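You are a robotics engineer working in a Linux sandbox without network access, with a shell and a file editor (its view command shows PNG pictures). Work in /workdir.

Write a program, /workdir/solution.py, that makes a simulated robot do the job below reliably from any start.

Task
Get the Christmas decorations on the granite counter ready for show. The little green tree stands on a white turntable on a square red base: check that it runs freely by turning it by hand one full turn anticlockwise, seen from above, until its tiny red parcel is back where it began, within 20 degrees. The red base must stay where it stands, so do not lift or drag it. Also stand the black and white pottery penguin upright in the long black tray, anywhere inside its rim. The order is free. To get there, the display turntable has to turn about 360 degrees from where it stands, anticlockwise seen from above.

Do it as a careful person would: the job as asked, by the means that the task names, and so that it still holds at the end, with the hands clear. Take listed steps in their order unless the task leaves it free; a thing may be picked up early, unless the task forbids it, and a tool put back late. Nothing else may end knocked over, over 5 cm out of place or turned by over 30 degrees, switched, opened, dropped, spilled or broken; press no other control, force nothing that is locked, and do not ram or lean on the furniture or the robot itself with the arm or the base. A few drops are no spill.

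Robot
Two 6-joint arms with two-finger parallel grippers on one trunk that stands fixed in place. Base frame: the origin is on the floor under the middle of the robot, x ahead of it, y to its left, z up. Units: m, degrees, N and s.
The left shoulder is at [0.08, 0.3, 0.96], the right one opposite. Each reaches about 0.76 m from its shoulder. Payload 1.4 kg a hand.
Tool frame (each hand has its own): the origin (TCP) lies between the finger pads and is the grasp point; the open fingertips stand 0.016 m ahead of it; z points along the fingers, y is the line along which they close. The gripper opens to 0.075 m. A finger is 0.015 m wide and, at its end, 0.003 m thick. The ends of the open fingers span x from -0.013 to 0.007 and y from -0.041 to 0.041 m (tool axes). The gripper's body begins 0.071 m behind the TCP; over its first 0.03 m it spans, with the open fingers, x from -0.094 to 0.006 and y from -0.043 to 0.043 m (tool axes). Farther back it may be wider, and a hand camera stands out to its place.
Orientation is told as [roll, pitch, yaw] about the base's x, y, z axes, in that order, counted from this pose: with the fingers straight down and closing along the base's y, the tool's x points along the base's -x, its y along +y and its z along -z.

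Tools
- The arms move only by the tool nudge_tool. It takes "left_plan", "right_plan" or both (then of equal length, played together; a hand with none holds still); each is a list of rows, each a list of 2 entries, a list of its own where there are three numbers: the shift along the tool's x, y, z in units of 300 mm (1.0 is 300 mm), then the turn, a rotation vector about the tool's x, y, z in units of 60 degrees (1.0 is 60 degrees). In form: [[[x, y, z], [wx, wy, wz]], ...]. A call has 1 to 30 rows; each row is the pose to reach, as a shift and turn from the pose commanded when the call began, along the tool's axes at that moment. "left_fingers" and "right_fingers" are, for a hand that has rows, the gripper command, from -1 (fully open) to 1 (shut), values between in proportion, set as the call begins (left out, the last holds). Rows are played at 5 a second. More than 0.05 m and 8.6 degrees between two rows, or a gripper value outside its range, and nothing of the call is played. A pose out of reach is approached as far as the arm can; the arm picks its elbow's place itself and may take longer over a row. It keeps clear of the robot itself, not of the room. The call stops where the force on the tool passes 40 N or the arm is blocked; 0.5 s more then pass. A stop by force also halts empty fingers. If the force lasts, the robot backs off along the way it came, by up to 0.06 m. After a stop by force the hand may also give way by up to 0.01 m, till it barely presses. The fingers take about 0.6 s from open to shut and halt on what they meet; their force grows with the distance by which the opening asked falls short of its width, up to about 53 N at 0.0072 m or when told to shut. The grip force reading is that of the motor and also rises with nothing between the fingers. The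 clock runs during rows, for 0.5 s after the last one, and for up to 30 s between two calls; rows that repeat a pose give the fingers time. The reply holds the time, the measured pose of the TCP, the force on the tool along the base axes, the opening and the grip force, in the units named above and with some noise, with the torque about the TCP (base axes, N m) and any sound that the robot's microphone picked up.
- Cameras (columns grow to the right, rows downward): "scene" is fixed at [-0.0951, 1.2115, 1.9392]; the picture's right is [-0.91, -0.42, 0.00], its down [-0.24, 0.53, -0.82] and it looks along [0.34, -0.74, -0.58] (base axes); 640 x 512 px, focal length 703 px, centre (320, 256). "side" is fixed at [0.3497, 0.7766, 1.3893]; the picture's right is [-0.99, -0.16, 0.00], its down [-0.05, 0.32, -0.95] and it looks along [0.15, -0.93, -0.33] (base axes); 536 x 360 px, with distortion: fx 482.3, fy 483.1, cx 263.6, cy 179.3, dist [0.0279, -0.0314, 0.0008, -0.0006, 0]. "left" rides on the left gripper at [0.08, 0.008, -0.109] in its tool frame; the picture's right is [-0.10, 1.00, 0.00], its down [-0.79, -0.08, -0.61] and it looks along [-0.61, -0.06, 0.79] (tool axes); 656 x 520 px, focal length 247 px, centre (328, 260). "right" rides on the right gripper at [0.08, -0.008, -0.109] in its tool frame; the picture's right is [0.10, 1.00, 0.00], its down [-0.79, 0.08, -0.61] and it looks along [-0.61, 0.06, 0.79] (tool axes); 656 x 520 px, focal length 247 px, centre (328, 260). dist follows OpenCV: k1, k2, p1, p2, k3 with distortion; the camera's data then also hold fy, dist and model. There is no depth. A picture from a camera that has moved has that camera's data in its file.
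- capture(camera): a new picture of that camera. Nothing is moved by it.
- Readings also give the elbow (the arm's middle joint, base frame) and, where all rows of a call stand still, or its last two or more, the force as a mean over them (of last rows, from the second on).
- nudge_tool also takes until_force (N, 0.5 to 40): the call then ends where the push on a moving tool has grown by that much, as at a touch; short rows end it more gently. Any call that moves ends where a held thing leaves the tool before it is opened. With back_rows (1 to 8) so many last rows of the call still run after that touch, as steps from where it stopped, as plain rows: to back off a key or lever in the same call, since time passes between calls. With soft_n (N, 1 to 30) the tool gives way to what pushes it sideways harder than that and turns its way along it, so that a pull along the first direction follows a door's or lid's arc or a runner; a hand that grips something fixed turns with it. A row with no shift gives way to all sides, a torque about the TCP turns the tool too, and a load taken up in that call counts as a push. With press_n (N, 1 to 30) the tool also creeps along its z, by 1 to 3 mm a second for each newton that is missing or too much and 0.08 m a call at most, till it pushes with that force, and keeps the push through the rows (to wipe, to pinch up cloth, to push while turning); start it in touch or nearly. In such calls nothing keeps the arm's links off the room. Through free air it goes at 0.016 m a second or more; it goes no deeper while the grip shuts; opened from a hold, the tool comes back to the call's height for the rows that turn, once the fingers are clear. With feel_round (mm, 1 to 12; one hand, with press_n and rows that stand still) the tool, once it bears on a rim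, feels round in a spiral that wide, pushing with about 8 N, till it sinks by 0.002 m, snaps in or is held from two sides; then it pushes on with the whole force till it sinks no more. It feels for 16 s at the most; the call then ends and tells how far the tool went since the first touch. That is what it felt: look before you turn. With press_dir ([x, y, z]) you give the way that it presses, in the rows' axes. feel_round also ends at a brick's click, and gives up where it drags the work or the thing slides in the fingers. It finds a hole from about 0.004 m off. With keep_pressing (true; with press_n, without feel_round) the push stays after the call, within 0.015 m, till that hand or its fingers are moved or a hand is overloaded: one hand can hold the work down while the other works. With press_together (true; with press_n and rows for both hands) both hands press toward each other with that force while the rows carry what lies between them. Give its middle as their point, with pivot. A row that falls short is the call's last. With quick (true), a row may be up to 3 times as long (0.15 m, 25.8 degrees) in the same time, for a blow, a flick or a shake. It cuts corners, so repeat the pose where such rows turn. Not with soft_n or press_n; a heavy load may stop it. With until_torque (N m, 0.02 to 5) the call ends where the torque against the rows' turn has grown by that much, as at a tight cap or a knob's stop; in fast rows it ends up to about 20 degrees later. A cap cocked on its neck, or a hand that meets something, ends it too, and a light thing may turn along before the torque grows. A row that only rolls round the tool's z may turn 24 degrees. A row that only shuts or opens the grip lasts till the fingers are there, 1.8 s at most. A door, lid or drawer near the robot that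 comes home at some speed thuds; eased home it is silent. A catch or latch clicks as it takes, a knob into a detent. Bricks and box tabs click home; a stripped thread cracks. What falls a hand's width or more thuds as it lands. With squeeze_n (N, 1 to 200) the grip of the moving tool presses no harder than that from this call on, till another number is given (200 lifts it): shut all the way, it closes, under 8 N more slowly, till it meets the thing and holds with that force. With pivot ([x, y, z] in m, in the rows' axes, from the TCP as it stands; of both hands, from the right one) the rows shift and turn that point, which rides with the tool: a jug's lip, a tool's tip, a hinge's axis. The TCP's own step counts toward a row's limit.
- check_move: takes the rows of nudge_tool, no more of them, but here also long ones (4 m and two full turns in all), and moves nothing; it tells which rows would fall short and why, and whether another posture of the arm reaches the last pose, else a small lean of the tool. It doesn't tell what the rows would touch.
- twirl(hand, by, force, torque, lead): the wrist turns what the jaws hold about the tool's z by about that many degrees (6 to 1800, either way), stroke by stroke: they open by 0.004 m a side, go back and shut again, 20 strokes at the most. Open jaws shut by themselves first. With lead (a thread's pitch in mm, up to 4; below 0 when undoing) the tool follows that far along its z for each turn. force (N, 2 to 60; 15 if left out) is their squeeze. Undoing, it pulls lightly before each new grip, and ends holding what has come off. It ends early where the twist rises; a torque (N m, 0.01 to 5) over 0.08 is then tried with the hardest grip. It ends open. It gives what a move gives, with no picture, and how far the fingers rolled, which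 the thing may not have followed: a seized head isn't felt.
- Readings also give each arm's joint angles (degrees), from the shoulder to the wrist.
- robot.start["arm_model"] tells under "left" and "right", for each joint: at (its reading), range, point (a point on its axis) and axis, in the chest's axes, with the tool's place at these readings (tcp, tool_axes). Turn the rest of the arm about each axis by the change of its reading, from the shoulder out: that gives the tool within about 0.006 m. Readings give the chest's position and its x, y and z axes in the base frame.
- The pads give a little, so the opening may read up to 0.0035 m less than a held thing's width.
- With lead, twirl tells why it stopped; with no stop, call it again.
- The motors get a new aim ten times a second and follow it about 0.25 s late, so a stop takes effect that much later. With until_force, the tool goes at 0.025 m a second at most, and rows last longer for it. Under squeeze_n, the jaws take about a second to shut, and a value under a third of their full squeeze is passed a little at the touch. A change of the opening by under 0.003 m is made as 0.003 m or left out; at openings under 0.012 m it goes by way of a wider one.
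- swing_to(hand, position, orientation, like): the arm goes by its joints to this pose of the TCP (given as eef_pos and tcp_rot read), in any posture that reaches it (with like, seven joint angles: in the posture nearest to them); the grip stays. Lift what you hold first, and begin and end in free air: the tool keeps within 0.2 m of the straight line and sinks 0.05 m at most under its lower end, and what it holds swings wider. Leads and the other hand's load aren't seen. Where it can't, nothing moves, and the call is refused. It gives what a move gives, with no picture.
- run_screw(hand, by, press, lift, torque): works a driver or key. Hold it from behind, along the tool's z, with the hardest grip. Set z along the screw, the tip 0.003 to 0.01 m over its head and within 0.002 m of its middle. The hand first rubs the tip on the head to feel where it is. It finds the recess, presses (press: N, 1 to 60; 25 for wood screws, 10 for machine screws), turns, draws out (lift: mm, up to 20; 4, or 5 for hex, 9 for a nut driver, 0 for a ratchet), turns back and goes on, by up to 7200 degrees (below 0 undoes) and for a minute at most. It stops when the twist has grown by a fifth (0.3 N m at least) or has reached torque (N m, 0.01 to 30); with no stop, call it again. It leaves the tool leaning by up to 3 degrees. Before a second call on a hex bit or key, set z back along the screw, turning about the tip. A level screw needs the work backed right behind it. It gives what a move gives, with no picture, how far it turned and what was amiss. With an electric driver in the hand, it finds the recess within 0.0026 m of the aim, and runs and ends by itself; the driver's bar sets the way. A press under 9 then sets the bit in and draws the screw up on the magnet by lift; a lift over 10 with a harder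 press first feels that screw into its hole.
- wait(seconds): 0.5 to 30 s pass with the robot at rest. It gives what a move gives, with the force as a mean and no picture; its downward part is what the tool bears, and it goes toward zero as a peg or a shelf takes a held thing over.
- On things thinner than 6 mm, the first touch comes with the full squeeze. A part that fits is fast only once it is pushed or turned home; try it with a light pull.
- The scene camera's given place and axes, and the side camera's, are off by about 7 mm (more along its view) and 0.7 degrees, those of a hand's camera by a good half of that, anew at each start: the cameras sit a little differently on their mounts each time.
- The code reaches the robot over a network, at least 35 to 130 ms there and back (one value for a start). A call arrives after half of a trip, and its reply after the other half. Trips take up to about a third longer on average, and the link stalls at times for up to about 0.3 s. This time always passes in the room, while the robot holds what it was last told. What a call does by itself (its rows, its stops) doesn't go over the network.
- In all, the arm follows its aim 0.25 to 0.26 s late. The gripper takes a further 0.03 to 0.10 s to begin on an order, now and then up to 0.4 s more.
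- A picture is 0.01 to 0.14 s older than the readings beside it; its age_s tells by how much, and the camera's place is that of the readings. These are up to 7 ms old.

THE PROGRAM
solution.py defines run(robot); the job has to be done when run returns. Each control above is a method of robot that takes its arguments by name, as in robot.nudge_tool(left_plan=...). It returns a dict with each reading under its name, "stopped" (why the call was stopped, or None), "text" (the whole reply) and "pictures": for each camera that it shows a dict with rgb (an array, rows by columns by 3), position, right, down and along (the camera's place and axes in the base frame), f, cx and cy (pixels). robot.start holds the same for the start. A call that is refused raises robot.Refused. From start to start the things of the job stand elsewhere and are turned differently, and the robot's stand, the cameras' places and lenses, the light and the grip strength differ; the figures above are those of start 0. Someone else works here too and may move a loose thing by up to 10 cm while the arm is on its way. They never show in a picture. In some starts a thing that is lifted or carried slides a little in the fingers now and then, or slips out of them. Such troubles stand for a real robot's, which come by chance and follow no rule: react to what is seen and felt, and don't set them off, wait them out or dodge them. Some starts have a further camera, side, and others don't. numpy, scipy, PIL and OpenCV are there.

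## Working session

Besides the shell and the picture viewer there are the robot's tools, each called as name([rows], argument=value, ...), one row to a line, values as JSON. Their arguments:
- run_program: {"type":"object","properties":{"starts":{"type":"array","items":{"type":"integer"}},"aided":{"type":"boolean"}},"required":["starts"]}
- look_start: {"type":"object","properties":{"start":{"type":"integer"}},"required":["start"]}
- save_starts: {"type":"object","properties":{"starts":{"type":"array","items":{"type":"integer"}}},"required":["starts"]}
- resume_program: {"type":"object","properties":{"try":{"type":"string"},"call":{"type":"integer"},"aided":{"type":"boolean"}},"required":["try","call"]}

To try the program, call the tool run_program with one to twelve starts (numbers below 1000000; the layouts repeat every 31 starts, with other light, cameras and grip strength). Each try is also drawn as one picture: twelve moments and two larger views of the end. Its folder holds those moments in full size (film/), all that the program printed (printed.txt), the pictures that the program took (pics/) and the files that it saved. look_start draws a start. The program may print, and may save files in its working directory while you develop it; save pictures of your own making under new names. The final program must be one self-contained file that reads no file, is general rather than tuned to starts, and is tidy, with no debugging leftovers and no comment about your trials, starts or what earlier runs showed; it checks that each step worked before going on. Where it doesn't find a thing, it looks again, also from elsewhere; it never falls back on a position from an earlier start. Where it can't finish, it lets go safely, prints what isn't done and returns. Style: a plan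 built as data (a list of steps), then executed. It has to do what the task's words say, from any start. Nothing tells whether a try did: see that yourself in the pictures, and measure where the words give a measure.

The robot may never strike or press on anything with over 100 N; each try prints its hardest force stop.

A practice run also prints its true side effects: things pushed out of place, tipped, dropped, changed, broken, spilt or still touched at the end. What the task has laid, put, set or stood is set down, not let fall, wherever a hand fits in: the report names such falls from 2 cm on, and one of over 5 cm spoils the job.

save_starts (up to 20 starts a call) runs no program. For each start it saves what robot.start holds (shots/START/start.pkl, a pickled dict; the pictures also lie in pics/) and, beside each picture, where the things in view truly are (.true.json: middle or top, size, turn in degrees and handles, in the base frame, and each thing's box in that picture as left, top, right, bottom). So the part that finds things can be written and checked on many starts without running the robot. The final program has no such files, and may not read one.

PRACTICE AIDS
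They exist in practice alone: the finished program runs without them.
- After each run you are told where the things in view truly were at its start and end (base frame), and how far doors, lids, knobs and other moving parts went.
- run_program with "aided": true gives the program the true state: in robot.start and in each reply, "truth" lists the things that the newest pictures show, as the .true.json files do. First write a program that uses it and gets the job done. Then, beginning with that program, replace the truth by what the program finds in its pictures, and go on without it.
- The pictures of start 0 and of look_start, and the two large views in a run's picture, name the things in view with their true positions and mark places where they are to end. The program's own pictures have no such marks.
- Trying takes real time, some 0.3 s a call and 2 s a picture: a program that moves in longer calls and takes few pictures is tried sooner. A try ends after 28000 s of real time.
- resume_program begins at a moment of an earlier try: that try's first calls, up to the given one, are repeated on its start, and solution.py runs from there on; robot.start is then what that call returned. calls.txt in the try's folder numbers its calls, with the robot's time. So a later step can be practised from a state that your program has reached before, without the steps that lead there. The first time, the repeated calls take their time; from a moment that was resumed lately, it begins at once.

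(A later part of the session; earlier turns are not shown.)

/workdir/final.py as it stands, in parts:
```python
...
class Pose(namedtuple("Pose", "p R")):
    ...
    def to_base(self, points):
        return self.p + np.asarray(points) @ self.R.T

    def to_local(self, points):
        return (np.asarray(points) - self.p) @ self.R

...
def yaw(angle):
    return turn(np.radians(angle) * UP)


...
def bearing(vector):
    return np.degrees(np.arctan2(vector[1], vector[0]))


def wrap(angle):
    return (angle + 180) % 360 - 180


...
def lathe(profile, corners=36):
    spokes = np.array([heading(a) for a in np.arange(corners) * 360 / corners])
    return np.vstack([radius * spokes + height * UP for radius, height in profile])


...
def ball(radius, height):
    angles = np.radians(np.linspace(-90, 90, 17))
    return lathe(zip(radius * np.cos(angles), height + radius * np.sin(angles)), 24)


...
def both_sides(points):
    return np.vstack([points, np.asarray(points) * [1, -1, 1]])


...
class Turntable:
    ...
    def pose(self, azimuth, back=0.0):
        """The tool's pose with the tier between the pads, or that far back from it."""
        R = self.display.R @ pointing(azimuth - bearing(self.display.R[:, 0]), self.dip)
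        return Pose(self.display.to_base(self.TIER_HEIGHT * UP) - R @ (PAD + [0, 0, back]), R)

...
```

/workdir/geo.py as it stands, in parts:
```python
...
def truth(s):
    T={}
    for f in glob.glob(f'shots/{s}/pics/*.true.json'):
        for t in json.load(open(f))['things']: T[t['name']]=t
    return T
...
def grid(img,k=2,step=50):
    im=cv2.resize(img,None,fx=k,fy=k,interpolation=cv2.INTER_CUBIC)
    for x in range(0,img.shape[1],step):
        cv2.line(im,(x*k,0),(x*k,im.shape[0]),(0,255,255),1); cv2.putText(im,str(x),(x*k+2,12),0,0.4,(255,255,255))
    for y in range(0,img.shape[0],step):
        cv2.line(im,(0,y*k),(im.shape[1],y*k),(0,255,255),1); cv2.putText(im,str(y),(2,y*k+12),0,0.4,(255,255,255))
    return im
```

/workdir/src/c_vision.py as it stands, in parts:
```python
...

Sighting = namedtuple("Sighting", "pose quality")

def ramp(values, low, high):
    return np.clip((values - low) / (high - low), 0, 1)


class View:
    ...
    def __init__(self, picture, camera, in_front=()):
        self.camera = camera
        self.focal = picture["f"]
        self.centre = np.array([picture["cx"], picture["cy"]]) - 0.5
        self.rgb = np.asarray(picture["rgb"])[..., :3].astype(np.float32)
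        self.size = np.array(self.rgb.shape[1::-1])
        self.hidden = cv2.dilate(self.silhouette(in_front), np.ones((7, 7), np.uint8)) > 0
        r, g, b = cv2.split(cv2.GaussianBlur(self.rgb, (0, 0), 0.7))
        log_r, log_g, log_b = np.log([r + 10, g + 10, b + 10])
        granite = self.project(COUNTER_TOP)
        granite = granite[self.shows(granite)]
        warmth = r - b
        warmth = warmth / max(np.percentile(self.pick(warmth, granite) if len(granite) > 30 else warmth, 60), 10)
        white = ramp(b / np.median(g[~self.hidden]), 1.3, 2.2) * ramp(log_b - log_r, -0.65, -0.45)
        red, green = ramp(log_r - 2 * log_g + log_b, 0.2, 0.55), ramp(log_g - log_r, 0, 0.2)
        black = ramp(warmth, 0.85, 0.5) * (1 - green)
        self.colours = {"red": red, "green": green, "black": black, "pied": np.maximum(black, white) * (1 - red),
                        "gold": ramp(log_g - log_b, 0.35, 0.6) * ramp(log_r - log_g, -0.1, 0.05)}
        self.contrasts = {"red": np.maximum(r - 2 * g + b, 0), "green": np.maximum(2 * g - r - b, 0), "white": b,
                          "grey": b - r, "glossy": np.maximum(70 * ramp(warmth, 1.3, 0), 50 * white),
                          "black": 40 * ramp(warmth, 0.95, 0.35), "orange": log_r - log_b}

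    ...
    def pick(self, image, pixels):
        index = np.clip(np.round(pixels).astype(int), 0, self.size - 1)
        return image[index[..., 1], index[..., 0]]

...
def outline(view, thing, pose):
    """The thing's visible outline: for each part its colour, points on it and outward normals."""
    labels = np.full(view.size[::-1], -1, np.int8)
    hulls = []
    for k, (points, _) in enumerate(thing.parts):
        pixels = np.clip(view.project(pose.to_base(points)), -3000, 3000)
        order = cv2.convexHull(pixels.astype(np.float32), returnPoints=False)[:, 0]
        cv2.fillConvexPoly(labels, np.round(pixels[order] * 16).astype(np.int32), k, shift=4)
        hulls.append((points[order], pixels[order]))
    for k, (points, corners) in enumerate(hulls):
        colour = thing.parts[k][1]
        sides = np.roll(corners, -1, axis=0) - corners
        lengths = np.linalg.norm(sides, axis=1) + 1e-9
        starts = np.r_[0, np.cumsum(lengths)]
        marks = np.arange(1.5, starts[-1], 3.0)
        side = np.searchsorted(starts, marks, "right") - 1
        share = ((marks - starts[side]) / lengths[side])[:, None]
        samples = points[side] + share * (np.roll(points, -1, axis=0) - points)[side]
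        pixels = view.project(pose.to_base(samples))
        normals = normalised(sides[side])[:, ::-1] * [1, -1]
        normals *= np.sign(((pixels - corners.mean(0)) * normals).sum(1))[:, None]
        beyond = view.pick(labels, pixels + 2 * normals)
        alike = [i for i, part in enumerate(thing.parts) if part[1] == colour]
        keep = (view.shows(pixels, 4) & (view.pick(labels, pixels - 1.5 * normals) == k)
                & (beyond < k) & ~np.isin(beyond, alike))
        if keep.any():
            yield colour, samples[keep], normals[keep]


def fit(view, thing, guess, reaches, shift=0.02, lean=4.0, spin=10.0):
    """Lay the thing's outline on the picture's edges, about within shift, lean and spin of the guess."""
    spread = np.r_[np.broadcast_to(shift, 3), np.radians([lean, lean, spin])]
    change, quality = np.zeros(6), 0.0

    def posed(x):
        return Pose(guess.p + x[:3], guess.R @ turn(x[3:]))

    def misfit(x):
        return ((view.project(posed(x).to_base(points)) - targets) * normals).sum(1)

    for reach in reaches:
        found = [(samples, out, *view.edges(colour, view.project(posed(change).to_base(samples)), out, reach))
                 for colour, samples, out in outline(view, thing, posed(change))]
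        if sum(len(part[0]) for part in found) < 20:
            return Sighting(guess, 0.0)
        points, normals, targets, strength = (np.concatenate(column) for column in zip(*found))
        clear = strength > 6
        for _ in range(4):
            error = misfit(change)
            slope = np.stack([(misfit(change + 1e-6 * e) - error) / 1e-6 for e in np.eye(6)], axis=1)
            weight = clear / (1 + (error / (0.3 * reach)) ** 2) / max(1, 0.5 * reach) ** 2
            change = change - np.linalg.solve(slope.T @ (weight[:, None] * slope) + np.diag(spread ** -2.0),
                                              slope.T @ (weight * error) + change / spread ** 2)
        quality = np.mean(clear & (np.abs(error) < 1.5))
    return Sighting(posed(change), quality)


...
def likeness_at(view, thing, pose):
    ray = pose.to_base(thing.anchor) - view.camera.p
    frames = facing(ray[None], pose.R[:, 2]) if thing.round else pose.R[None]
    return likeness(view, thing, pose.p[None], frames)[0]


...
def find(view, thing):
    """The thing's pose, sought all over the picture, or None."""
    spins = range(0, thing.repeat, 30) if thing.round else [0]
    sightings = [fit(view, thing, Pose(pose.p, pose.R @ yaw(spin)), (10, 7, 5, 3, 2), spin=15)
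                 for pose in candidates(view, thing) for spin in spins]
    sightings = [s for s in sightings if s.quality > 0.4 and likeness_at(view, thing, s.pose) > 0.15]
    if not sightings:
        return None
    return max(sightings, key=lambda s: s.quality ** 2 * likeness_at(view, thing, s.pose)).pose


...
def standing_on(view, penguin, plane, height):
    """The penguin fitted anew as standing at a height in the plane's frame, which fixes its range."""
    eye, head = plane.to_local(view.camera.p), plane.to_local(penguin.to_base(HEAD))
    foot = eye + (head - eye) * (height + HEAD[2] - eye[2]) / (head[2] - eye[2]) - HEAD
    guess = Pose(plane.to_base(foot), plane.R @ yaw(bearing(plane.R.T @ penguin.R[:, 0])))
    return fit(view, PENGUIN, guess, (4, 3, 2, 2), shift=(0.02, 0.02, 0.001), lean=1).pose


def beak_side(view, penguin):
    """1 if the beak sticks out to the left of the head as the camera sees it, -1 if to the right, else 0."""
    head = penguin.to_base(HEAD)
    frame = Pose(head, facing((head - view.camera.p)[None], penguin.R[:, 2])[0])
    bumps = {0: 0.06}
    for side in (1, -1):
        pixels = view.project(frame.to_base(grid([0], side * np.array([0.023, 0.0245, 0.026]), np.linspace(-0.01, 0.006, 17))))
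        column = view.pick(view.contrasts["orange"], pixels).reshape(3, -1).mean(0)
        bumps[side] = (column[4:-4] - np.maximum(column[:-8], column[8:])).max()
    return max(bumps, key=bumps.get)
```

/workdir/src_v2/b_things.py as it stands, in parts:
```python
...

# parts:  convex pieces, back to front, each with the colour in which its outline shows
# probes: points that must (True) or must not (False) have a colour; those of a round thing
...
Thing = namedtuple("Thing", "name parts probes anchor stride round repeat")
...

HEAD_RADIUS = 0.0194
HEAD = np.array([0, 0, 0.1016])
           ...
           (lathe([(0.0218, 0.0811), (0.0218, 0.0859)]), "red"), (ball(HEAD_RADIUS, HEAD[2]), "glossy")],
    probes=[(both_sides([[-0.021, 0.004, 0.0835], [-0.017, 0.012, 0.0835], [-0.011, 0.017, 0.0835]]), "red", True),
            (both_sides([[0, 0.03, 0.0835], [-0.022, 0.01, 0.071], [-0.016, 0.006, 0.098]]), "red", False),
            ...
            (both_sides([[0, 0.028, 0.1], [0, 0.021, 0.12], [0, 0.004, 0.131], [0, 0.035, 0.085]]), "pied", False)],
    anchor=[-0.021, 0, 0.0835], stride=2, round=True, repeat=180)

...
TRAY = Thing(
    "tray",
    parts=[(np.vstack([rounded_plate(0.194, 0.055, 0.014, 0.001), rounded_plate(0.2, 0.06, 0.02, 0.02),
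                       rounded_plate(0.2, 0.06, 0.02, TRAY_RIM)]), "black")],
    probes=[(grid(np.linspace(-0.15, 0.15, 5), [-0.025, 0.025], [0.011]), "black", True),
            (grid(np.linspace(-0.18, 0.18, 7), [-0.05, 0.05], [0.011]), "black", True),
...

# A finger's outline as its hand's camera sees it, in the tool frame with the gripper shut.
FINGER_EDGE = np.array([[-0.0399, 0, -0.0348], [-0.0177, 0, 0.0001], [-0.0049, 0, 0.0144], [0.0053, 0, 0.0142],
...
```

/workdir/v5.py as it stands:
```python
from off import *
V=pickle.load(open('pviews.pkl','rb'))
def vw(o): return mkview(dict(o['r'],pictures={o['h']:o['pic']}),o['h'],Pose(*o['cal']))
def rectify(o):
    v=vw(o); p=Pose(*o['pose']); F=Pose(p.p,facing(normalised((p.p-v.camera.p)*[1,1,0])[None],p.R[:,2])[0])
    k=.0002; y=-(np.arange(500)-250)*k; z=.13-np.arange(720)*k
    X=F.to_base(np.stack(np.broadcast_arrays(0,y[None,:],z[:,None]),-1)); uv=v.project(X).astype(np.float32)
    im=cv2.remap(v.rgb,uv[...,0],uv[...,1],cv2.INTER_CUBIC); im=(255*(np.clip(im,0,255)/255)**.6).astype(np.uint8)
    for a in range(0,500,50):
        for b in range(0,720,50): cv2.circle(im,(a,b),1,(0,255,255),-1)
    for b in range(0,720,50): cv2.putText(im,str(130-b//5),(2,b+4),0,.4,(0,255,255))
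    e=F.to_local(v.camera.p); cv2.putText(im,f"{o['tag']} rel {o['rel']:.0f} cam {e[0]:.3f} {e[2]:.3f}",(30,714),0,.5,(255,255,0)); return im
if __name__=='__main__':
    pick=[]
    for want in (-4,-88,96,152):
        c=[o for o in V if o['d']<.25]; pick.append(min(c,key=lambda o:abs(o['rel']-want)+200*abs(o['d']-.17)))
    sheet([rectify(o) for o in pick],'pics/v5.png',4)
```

```bash
cd /workdir && python - <<'E'
def sub(f,a,b):
    s=open(f).read(); assert s.count(a)==1,(f,a,s.count(a)); open(f,'w').write(s.replace(a,b))
f='src/b_things.py'; s=open(f).read()
a=s.index('HEAD_RADIUS ='); b=s.index('    probes=[(both_sides([[-0.021')
s=s[:a]+'''# The penguin faces along its x axis.
HEAD_RADIUS = 0.0202
HEAD = np.array([0, 0, 0.1008])
BEAK_TIP = np.array([0.033, 0, 0.0995])
BEAK = np.vstack([grid([0.02], [-0.004, 0.004], [0.0955, 0.1035]), BEAK_TIP])
BODY = lathe([(0.0225, 0), (0.0278, 0.008), (0.0295, 0.02), (0.0303, 0.04), (0.0278, 0.055), (0.0254, 0.068), (0.0189, 0.083)])
BELLY = both_sides([[0.0252, 0.0102, 0.0626], [0.0276, 0.015, 0.0387], [0.0293, 0.0079, 0.0204],
                    [0.0279, 0.003, 0.0656], [0.0338, 0.003, 0.0403], [0.0305, 0.003, 0.0193]])
WING = np.vstack([lathe([(1, 0)], 8) * size + middle for size, middle in (
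    ([0.0027, 0.002, 0], [0, 0.0258, 0.0735]), ([0.0033, 0.0013, 0], [0, 0.038, 0.0512]),
    ([0.0027, 0.0029, 0], [0, 0.0365, 0.028]))])
FOOT = grid([0.018, 0.036], [0.004, 0.02], [0, 0.008])
SCARF = lathe([(0.0224, 0.081), (0.0224, 0.0881), (0.017, 0.0881)], 24).reshape(3, 24, 3)[:, :4].reshape(-1, 3)
PENGUIN = Thing(
    "penguin",
    parts=[(BODY, "glossy"), (ball(HEAD_RADIUS, HEAD[2]), "glossy"), (WING, "glossy"), (WING * [1, -1, 1], "glossy"),
           (BELLY, "white"), (BEAK, None), (FOOT, None), (FOOT * [1, -1, 1], None)]
    + [(SCARF @ yaw(angle).T, "red") for angle in range(0, 360, 45)],
'''+s[b:]
s=s.replace('anchor=[-0.021, 0, 0.0835], stride=2, round=True, repeat=180)','anchor=[-0.021, 0, 0.0835], stride=2, round=True, repeat=360)')
s=s.replace("# parts:  convex pieces, back to front, each with the colour in which its outline shows","# parts:  convex pieces, each with the colour in which its outline shows; on one axis, later ones hide earlier ones")
s=s.replace('''# A finger's outline''','''# The front of the upright that divides the shelves behind the tray; its x axis points into them.
POST_SIDE = 0.0235
WALL_SIDE = -0.29       # the tall cupboard's side, from the post
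POST = Thing(
    "shelves' post",
    parts=[(grid([0], [-POST_SIDE, POST_SIDE], [0, 0.32]), "wood")],
    probes=[(grid([0], [-0.016, 0, 0.016], [0.012, 0.04, 0.08, 0.14, 0.2]), "wood", True),
            (grid([0], [-0.04], [0.015, 0.05, 0.09, 0.14, 0.2]), "wood", False),
            (grid([0], [0.04], [0.015, 0.05, 0.09, 0.14, 0.2]), "wood", False),
            (grid([0], [-0.016, 0, 0.016], [-0.012, -0.02]), "wood", False)],
    anchor=[0, 0, 0.04], stride=4, round=False, repeat=1)

# A finger's outline''')
open(f,'w').write(s)
f='src/c_vision.py'
sub(f,'''    labels = np.full(view.size[::-1], -1, np.int8)
    hulls = []
    for k, (points, _) in enumerate(thing.parts):
''','''    eye = pose.to_local(view.camera.p)
    parts = sorted(thing.parts, key=lambda part: round(part[0].mean(0)[:2] @ eye[:2], 6))
    labels = np.full(view.size[::-1], -1, np.int8)
    hulls = []
    for k, (points, _) in enumerate(parts):
''')
sub(f,"colour = thing.parts[k][1]","colour = parts[k][1]")
sub(f,"enumerate(thing.parts) if part[1] == colour]","enumerate(parts) if part[1] == colour]")
sub(f,"        if keep.any():","        if colour and keep.any():")
sub(f,'Sighting = namedtuple("Sighting", "pose quality")','Sighting = namedtuple("Sighting", "pose quality length")     # the share of the outline that fits, and its length')
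sub(f,"return Sighting(guess, 0.0)","return Sighting(guess, 0.0, 0.0)")
sub(f,"    return Sighting(posed(change), quality)","    return Sighting(posed(change), quality, len(points) * np.linalg.norm(view.camera.to_local(posed(change).to_base(thing.anchor))))")
sub(f,"key=lambda s: s.quality ** 2 * likeness_at","key=lambda s: s.length * s.quality ** 2 * likeness_at")
sub(f,'''                        "gold": ramp(''','''                        "wood": ramp(cv2.GaussianBlur(wood, (0, 0), 1.5), 1.2, 1.7),
                        "gold": ramp(''')
sub(f,'''"black": 40 * ramp(warmth, 0.95, 0.35), "orange": log_r - log_b}''','''"black": 40 * ramp(warmth, 0.95, 0.35), "wood": 30 * wood}''')
sub(f,'''        warmth = r - b
        warmth = warmth / max(np.percentile(self.pick(warmth, granite) if len(granite) > 30 else warmth, 60), 10)
''','''        warmth, wood = (tint / max(np.percentile(self.pick(tint, granite) if len(granite) > 30 else tint, 60), 10)
                        for tint in (r - b, (r + g) / 2 - b / 2))
''')
s=open(f).read(); a=s.index('def beak_side'); open(f,'w').write(s[:a])
E
cat > v8.py <<'E'
from off import *
from v5 import V,vw
from multiprocessing import Pool
import geo
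def door(s):
    T=geo.truth(s)
    return np.array(T['near cupboard left door']['centre'][:2])-[.493,.448] if 'near cupboard left door' in T else np.array(T['left stocking holder']['centre'][:2])-[.245,-.49]
def one(i):
    o=V[i]; v=vw(o); t0=time.process_time(); p=find(v,PENGUIN); dt=time.process_time()-t0
    if p is None: return f"{o['tag'][:16]} d {o['d']:.2f} NONE"
    s=f"{o['tag'][:16]:16} d {o['d']:.2f} rel {o['rel']:4.0f} dyaw {wrap(bearing(p.R[:,0])-o['T']['yaw']+90):4.0f} q {fit(v,PENGUIN,p,(2,)).quality:.2f} l {likeness_at(v,PENGUIN,p):.2f} head {p.to_base(HEAD)} t {dt:.1f}"
    if o['d']>.3:
        t=find(v,TRAY); q=find(v,POST)
        if t is not None:
            so=standing_on(v,p,t,0); s+=f" dr {1000*(np.linalg.norm(p.p-v.camera.p)-np.linalg.norm(so.p-v.camera.p)):.0f}"
            if q is None: s+=' POST NONE'
            else:
                n=int(o['tag'].split('start')[1].split('#')[0]); s+=f" post err {(1000*((q.p-so.p)[:2]-(door(n)+[.686,-.0675]-o['T']['centre'][:2]))).round()} q {fit(v,POST,q,(2,)).quality:.2f} l {likeness_at(v,POST,q):.2f} dz {1000*t.to_local(q.p)[2]:.0f}"
    return s
if __name__=='__main__':
    with Pool(8) as P: R=P.map(one,range(len(V)))
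    open('/tmp/v8.txt','w').write('\n'.join(R))
E
nproc; time OMP_NUM_THREADS=1 python v8.py; grep -c . /tmp/v8.txt; grep -i post /tmp/v8.txt | sed 's/head.*\] t/t/' | head -60
```

```text
2
161
004_start1#{'lef d 0.39 rel  -58 dyaw    3 q 0.89 l 0.79 t 2.7 dr 6 post err [ -36. -242.] q 0.68 l 0.44 dz 3
004_start3#{'lef d 0.38 rel  -44 dyaw   -0 q 0.90 l 0.89 t 2.5 dr -2 post err [-7. -4.] q 0.99 l 0.63 dz 5
004_start5#{'lef d 0.38 rel -107 dyaw   18 q 0.82 l 0.72 t 2.8 dr -47 post err [-33. -16.] q 1.00 l 0.49 dz 11
004_start7#{'lef d 0.39 rel  -20 dyaw   -0 q 0.92 l 0.84 t 2.8 dr -19 post err [-21.  -6.] q 0.90 l 0.74 dz 8
004_start8#{'lef d 0.37 rel  122 dyaw    6 q 0.89 l 0.98 t 2.7 dr -6 post err [-156.  313.] q 0.79 l 0.73 dz 57
004_start11#{'le d 0.37 rel  -87 dyaw    6 q 0.90 l 0.81 t 2.8 dr 2 post err [ 1. -2.] q 0.82 l 0.59 dz -40
004_start13#{'le d 0.60 rel  -30 dyaw    6 q 0.96 l 0.47 t 2.2 dr 25 post err [-7. -4.] q 0.99 l 0.59 dz 8
004_start14#{'le d 0.37 rel  131 dyaw   95 q 0.92 l 0.95 t 2.7 dr -8 post err [ 7. -3.] q 0.98 l 0.43 dz -2
004_start16#{'le d 0.39 rel   46 dyaw    1 q 0.89 l 1.00 t 2.5 dr -8 post err [  5. -11.] q 0.84 l 0.70 dz -1
004_start20#{'le d 0.37 rel  118 dyaw  -26 q 0.91 l 0.94 t 2.7 dr -11 post err [-9. -8.] q 0.98 l 0.58 dz 9
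004_start26#{'le d 0.36 rel  -90 dyaw   -5 q 0.88 l 0.74 t 2.7 dr -21 post err [ 8. -0.] q 1.00 l 0.37 dz -5
004_start30#{'le d 0.38 rel  154 dyaw -179 q 0.78 l 0.82 t 2.6 dr 9 post err [45. 20.] q 0.87 l 0.59 dz -29
006_start1#510   d 0.51 rel  -55 dyaw    3 q 0.94 l 0.55 t 2.3 dr 12 post err [10. -0.] q 0.98 l 0.43 dz 5
006_start1#512   d 0.44 rel  -46 dyaw    0 q 0.92 l 0.81 t 2.5 dr 10 post err [34.  2.] q 0.91 l 0.71 dz -13
006_start1#528   d 0.48 rel  -55 dyaw    4 q 0.91 l 0.69 t 2.0 dr 59 post err [92. 37.] q 0.78 l 0.41 dz -69
006_start1#530   d 0.47 rel  -46 dyaw    2 q 0.91 l 0.76 t 2.6 dr 18 post err [45.  4.] q 0.89 l 0.72 dz -20
006_start11#510  d 0.47 rel  -80 dyaw    5 q 0.91 l 0.86 t 2.3 dr 13 post err [-56. 533.] q 0.82 l 0.69 dz 60
006_start11#512  d 0.46 rel  -85 dyaw    6 q 0.93 l 0.86 t 2.3 dr 8 post err [-94. 473.] q 0.82 l 0.70 dz 81
006_start11#541  d 0.36 rel  -77 dyaw    5 q 0.74 l 0.85 t 2.5 dr 5 post err [0. 2.] q 0.88 l 0.57 dz -1
006_start16#510  d 0.57 rel   46 dyaw    1 q 0.93 l 0.74 t 2.3 dr 18 post err [52.  5.] q 1.00 l 0.54 dz -26
006_start16#514  d 0.45 rel   84 dyaw   -3 q 0.85 l 0.87 t 2.4 dr 4 post err [ 44. -29.] q 1.00 l 0.70 dz -25
006_start16#522  d 0.55 rel   53 dyaw   -3 q 0.95 l 0.89 t 2.4 dr -2 post err [25.  2.] q 1.00 l 0.55 dz -13
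006_start16#526  d 0.47 rel   91 dyaw   -4 q 0.93 l 0.87 t 2.5 dr 2 post err [ 16. -13.] q 1.00 l 0.67 dz -10
006_start16#542  d 0.53 rel   75 dyaw    1 q 0.97 l 1.00 t 2.4 dr 23 post err [41.  7.] q 1.00 l 0.54 dz -16
008_start1#50    d 0.50 rel  -54 dyaw    3 q 0.89 l 0.78 t 2.3 dr 13 post err [34.  9.] q 1.00 l 0.38 dz -20
008_start1#52    d 0.45 rel  -46 dyaw    1 q 0.90 l 0.77 t 2.3 dr 26 post err [50. 10.] q 0.92 l 0.73 dz -38
008_start1#60    d 0.50 rel  -55 dyaw    3 q 0.91 l 0.55 t 2.3 dr 11 post err [61. 16.] q 0.93 l 0.41 dz -21
008_start1#62    d 0.44 rel  -46 dyaw    2 q 0.88 l 0.91 t 2.3 dr 17 post err [36.  2.] q 0.89 l 0.72 dz -14
008_start5#50    d 0.52 rel -106 dyaw   22 q 0.97 l 0.92 t 2.2 dr 16 post err [-108.  425.] q 0.74 l 0.43 dz 83
008_start5#52    d 0.47 rel  -98 dyaw   18 q 0.96 l 0.99 t 2.5 dr 4 post err [18.  1.] q 1.00 l 0.67 dz -8
008_start7#50    d 0.53 rel  -13 dyaw   -0 q 0.99 l 0.75 t 2.4 dr 15 post err [53. -6.] q 0.86 l 0.83 dz -29
008_start7#52    d 0.47 rel  -18 dyaw    0 q 0.92 l 0.76 t 2.6 dr 11 post err [71. -3.] q 0.91 l 0.81 dz -44
008_start7#74    d 0.53 rel  -20 dyaw    1 q 0.96 l 0.85 t 2.4 dr 14 post err [93. -7.] q 0.93 l 0.88 dz -48
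008_start7#76    d 0.48 rel  -25 dyaw    2 q 0.94 l 0.78 t 2.5 dr 9 post err [10. -2.] q 0.93 l 0.68 dz -10
008_start11#50   d 0.47 rel  -80 dyaw    5 q 0.93 l 0.85 t 2.6 dr 15 post err [-55. 533.] q 0.82 l 0.71 dz 58
008_start11#52   d 0.47 rel  -85 dyaw    6 q 0.92 l 0.83 t 2.3 dr 10 post err [34. -4.] q 0.94 l 0.60 dz -18
008_start11#77   d 0.36 rel  -80 dyaw    3 q 0.77 l 0.86 t 2.3 dr -5 post err [14.  0.] q 0.87 l 0.64 dz -7
008_start16#50   d 0.57 rel   46 dyaw    1 q 0.94 l 0.71 t 1.9 dr 12 post err [26.  0.] q 1.00 l 0.54 dz -13
008_start16#54   d 0.45 rel   84 dyaw   -2 q 0.83 l 0.85 t 2.3 dr 5 post err [ 14. -13.] q 0.97 l 0.67 dz -8
008_start16#64   d 0.63 rel   40 dyaw    0 q 0.88 l 0.39 t 2.2 dr 35 post err [71. 16.] q 1.00 l 0.54 dz -28
008_start16#68   d 0.46 rel   73 dyaw   -1 q 0.82 l 0.79 t 2.0 dr 4 post err [ 56. -35.] q 1.00 l 0.70 dz -32
009_start1#60    d 0.44 rel  -45 dyaw    2 q 0.87 l 0.87 t 2.3 dr 9 post err [26. -0.] q 0.91 l 0.68 dz -7
009_start1#81    d 0.39 rel  -64 dyaw   -3 q 0.81 l 0.89 t 2.2 dr 2 post err [36.  7.] q 1.00 l 0.44 dz -36
009_start2#63    d 0.50 rel  -18 dyaw    0 q 0.95 l 0.93 t 1.9 dr 11 post err [-105.  422.] q 0.69 l 0.43 dz 79
009_start2#65    d 0.47 rel  -15 dyaw   -1 q 0.92 l 0.84 t 2.1 dr 5 post err [11. -0.] q 1.00 l 0.82 dz -9
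009_start2#75    d 0.55 rel  -15 dyaw    0 q 0.86 l 0.59 t 1.9 dr 2 post err [7. 2.] q 1.00 l 0.75 dz -8
009_start2#77    d 0.54 rel  -12 dyaw    0 q 0.92 l 0.90 t 2.3 dr 11 post err [-0.  1.] q 1.00 l 0.88 dz -5
009_start2#86    d 0.54 rel  -15 dyaw   -1 q 0.87 l 0.63 t 2.3 dr -9 post err [8. 2.] q 1.00 l 0.74 dz -9
009_start2#88    d 0.54 rel  -12 dyaw   -1 q 0.86 l 0.94 t 2.1 dr 7 post err [1. 1.] q 1.00 l 0.87 dz -5
009_start7#50    d 0.54 rel  -13 dyaw    0 q 0.98 l 0.79 t 2.1 dr 17 post err [49. -5.] q 0.90 l 0.80 dz -27
009_start7#52    d 0.48 rel  -17 dyaw    1 q 0.92 l 0.79 t 2.7 dr 13 post err [72. -3.] q 0.87 l 0.83 dz -44
009_start7#62    d 0.51 rel  -13 dyaw   -1 q 0.97 l 0.96 t 2.4 dr 2 post err [ 7. -3.] q 1.00 l 0.77 dz -9
009_start10#63   d 0.52 rel -153 dyaw  161 q 0.78 l 0.98 t 1.9 dr 41 post err [-91. 452.] q 0.70 l 0.40 dz 83
009_start10#65   d 0.49 rel -144 dyaw -129 q 0.87 l 0.92 t 2.4 dr 13 post err [17.  4.] q 1.00 l 0.87 dz -10
009_start10#87   d 0.44 rel -163 dyaw   74 q 0.71 l 0.88 t 2.3 dr -12 post err [29.  4.] q 1.00 l 0.57 dz -13
009_start25#62   d 0.52 rel -108 dyaw   24 q 0.91 l 0.83 t 1.9 dr 19 post err [-113.  459.] q 0.91 l 0.52 dz 55
009_start25#64   d 0.47 rel -108 dyaw   18 q 0.87 l 0.88 t 2.1 dr 10 post err [-101.  458.] q 0.80 l 0.55 dz 55
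009_start25#88   d 0.40 rel -111 dyaw -126 q 0.76 l 0.88 t 2.4 dr 3 post err [-59. 533.] q 0.90 l 0.53 dz 31
009_start26#59   d 0.46 rel  -79 dyaw    5 q 0.96 l 0.83 t 2.1 dr 15 post err [61. 11.] q 0.95 l 0.73 dz -31
009_start26#67   d 0.62 rel  -83 dyaw    4 q 1.00 l 0.95 t 2.0 dr 8 post err [38. 12.] q 1.00 l 0.42 dz -20
real	4m28.019s
user	8m31.696s
sys	0m7.564s
```

```bash
cd /workdir; ls; wc -l src/*; cat mk.sh; cat dev.py
```

```text
__pycache__
crops.py
dev.py
dims.py
ds.py
e1.py
e2.py
e3.py
final.py
fing.py
geo.py
kin.py
m1.py
mk.sh
mont.py
off.py
pc.py
pd.py
pics
pmodel.pkl
post.py
pviews.pkl
r1.py
runs
shots
solution.py
src
src_v1
src_v2
start0
summ.py
t1.py
t2.py
t3.py
t4.py
t5.py
t6.py
t7.py
t8.py
t9.py
td.py
v1.py
v2.py
v3.py
v4.py
v5.py
v6.py
v7.py
v8.py
vis.py
x1.py
x2.py
xlib.py
zoom.py
  108 src/a_geometry.py
   90 src/b_things.py
  250 src/c_vision.py
  168 src/d_arm.py
  112 src/e_turn.py
  196 src/f_penguin.py
   37 src/g_plan.py
  961 total
cd /workdir; cat src/[a-g]_*.py > final.py; cat final.py dev.py $1 > solution.py; python -m py_compile solution.py


# ---- development logging (not part of the final program)
import pickle, builtins, traceback
np.set_printoptions(precision=4,suppress=True,linewidth=200)
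_f=open('out.txt','w'); _LOG=[]; _TRUTH={}
def dbg(*a): builtins.print(*a,file=_f,flush=True)
def print(*a): dbg('>>>',*a); builtins.print(*a)
def _step():
    return '/'.join(f.name for f in traceback.extract_stack() if f.name in dir(Turntable)+dir(Penguin)+dir(Cell) and not f.name.startswith('_'))
class _Proxy:
    def __init__(s,r): s._r=r; s.start=r.start; s.Refused=r.Refused; s.n=0
    def __getattr__(s,k):
        def call(**kw):
            r=getattr(s._r,k)(**kw); s.n+=1; s.last=r
            for t in r.get('truth') or []: _TRUTH[t['name']]=t
            return r
        return call
_play=Arm.play
def _logplay(self,poses,options):
    try: _play(self,poses,options)
    finally:
        r=self.cell.readings; h=self.side; T=self.tool; A=poses[-1]
        dbg(f"#{self.cell.robot.n} t={r['t']} {_step()} {h[0]} at {T.p} dip {np.degrees(np.arcsin(-T.R[2,2])):.0f} az {bearing(T.R[:,2]):.0f} lag {((T.p-A.p)*1000).round(1)} {np.degrees(turn_between(A.R,T.R)).round(1)} F {r[h+'_wrist_force']} w {r[h+'_width']} g {r[h+'_grasp_force']} el {r[h+'_joint angles'][3]}",r['stopped'] or '',*[l for l in r['text'].split('\n') if 'sound' in l or 'heard' in l])
Arm.play=_logplay
_look=Arm.look
def _loglook(self):
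    v=_look(self); v.arm=self
    _LOG.append((_step(),self.side,dict(self.cell.readings,**self.cell.robot.last),self.cell.robot.n)); return v
Arm.look=_loglook
def _logged(fn,name):
    def g(view,thing,*a,**k):
        p=fn(view,thing,*a,**k); T=_TRUTH.get({'tree display':'turning tree display','penguin':'pottery penguin','tray':'long black tray'}[thing.name],{})
        s=f"    {name} {thing.name}: "
        if p is None: s+='NONE'
        else:
            s+=f"{p.p} tilt {np.degrees(np.arccos(p.R[2,2])):.0f} q {fit(view,thing,p,(2,)).quality:.2f} l {likeness_at(view,thing,p):.2f}"
            if thing is PENGUIN: s+=f" head in tool {((view.arm.tool.to_local(p.to_base(HEAD)))*1000).round(1)}"
            if thing is DISPLAY: s+=f" tier in tool {((view.arm.tool.to_local(p.to_base([0,0,.1276])))*1000).round(1)}"
        dbg(s,'| true',T.get('centre'),T.get('yaw'),T.get('tilt')); return p
    return g
find=_logged(find,'find'); follow=_logged(follow,'follow')
_measure=Turntable.measure
def _logmeasure(self,*a):
    _measure(self,*a); dbg(f"    TURNED {self.turned:.1f} true",_TRUTH.get('display turntable',{}).get('now'),'base',_TRUTH.get('turning tree display',{}).get('centre'),_TRUTH.get('turning tree display',{}).get('tilt'))
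Turntable.measure=_logmeasure
_move=Arm.move
_run=run
def run(robot):
    pickle.dump(robot.start,open('start.pkl','wb'))
    try: _run(_Proxy(robot))
    finally: pickle.dump(_LOG,open('log.pkl','wb'))
_choose=Penguin.choose_grasp
def _logchoose(self,arms):
    _choose(self,arms); p,d=self.grasp(self.arm,self.azimuth); dbg(f"    GRASP {self.arm.side} az {self.azimuth:.0f} dip {d} clear {self.clearance(p):.3f} penguin {self.penguin.p} place {self.place()}")
Penguin.choose_grasp=_logchoose
_beak=beak_side
def beak_side(v,p):
    b=_beak(v,p); T=_TRUTH.get('pottery penguin'); dbg('    BEAK',b,T and round(wrap(T['yaw']-90-bearing(v.camera.p-p.p)))); return b
```

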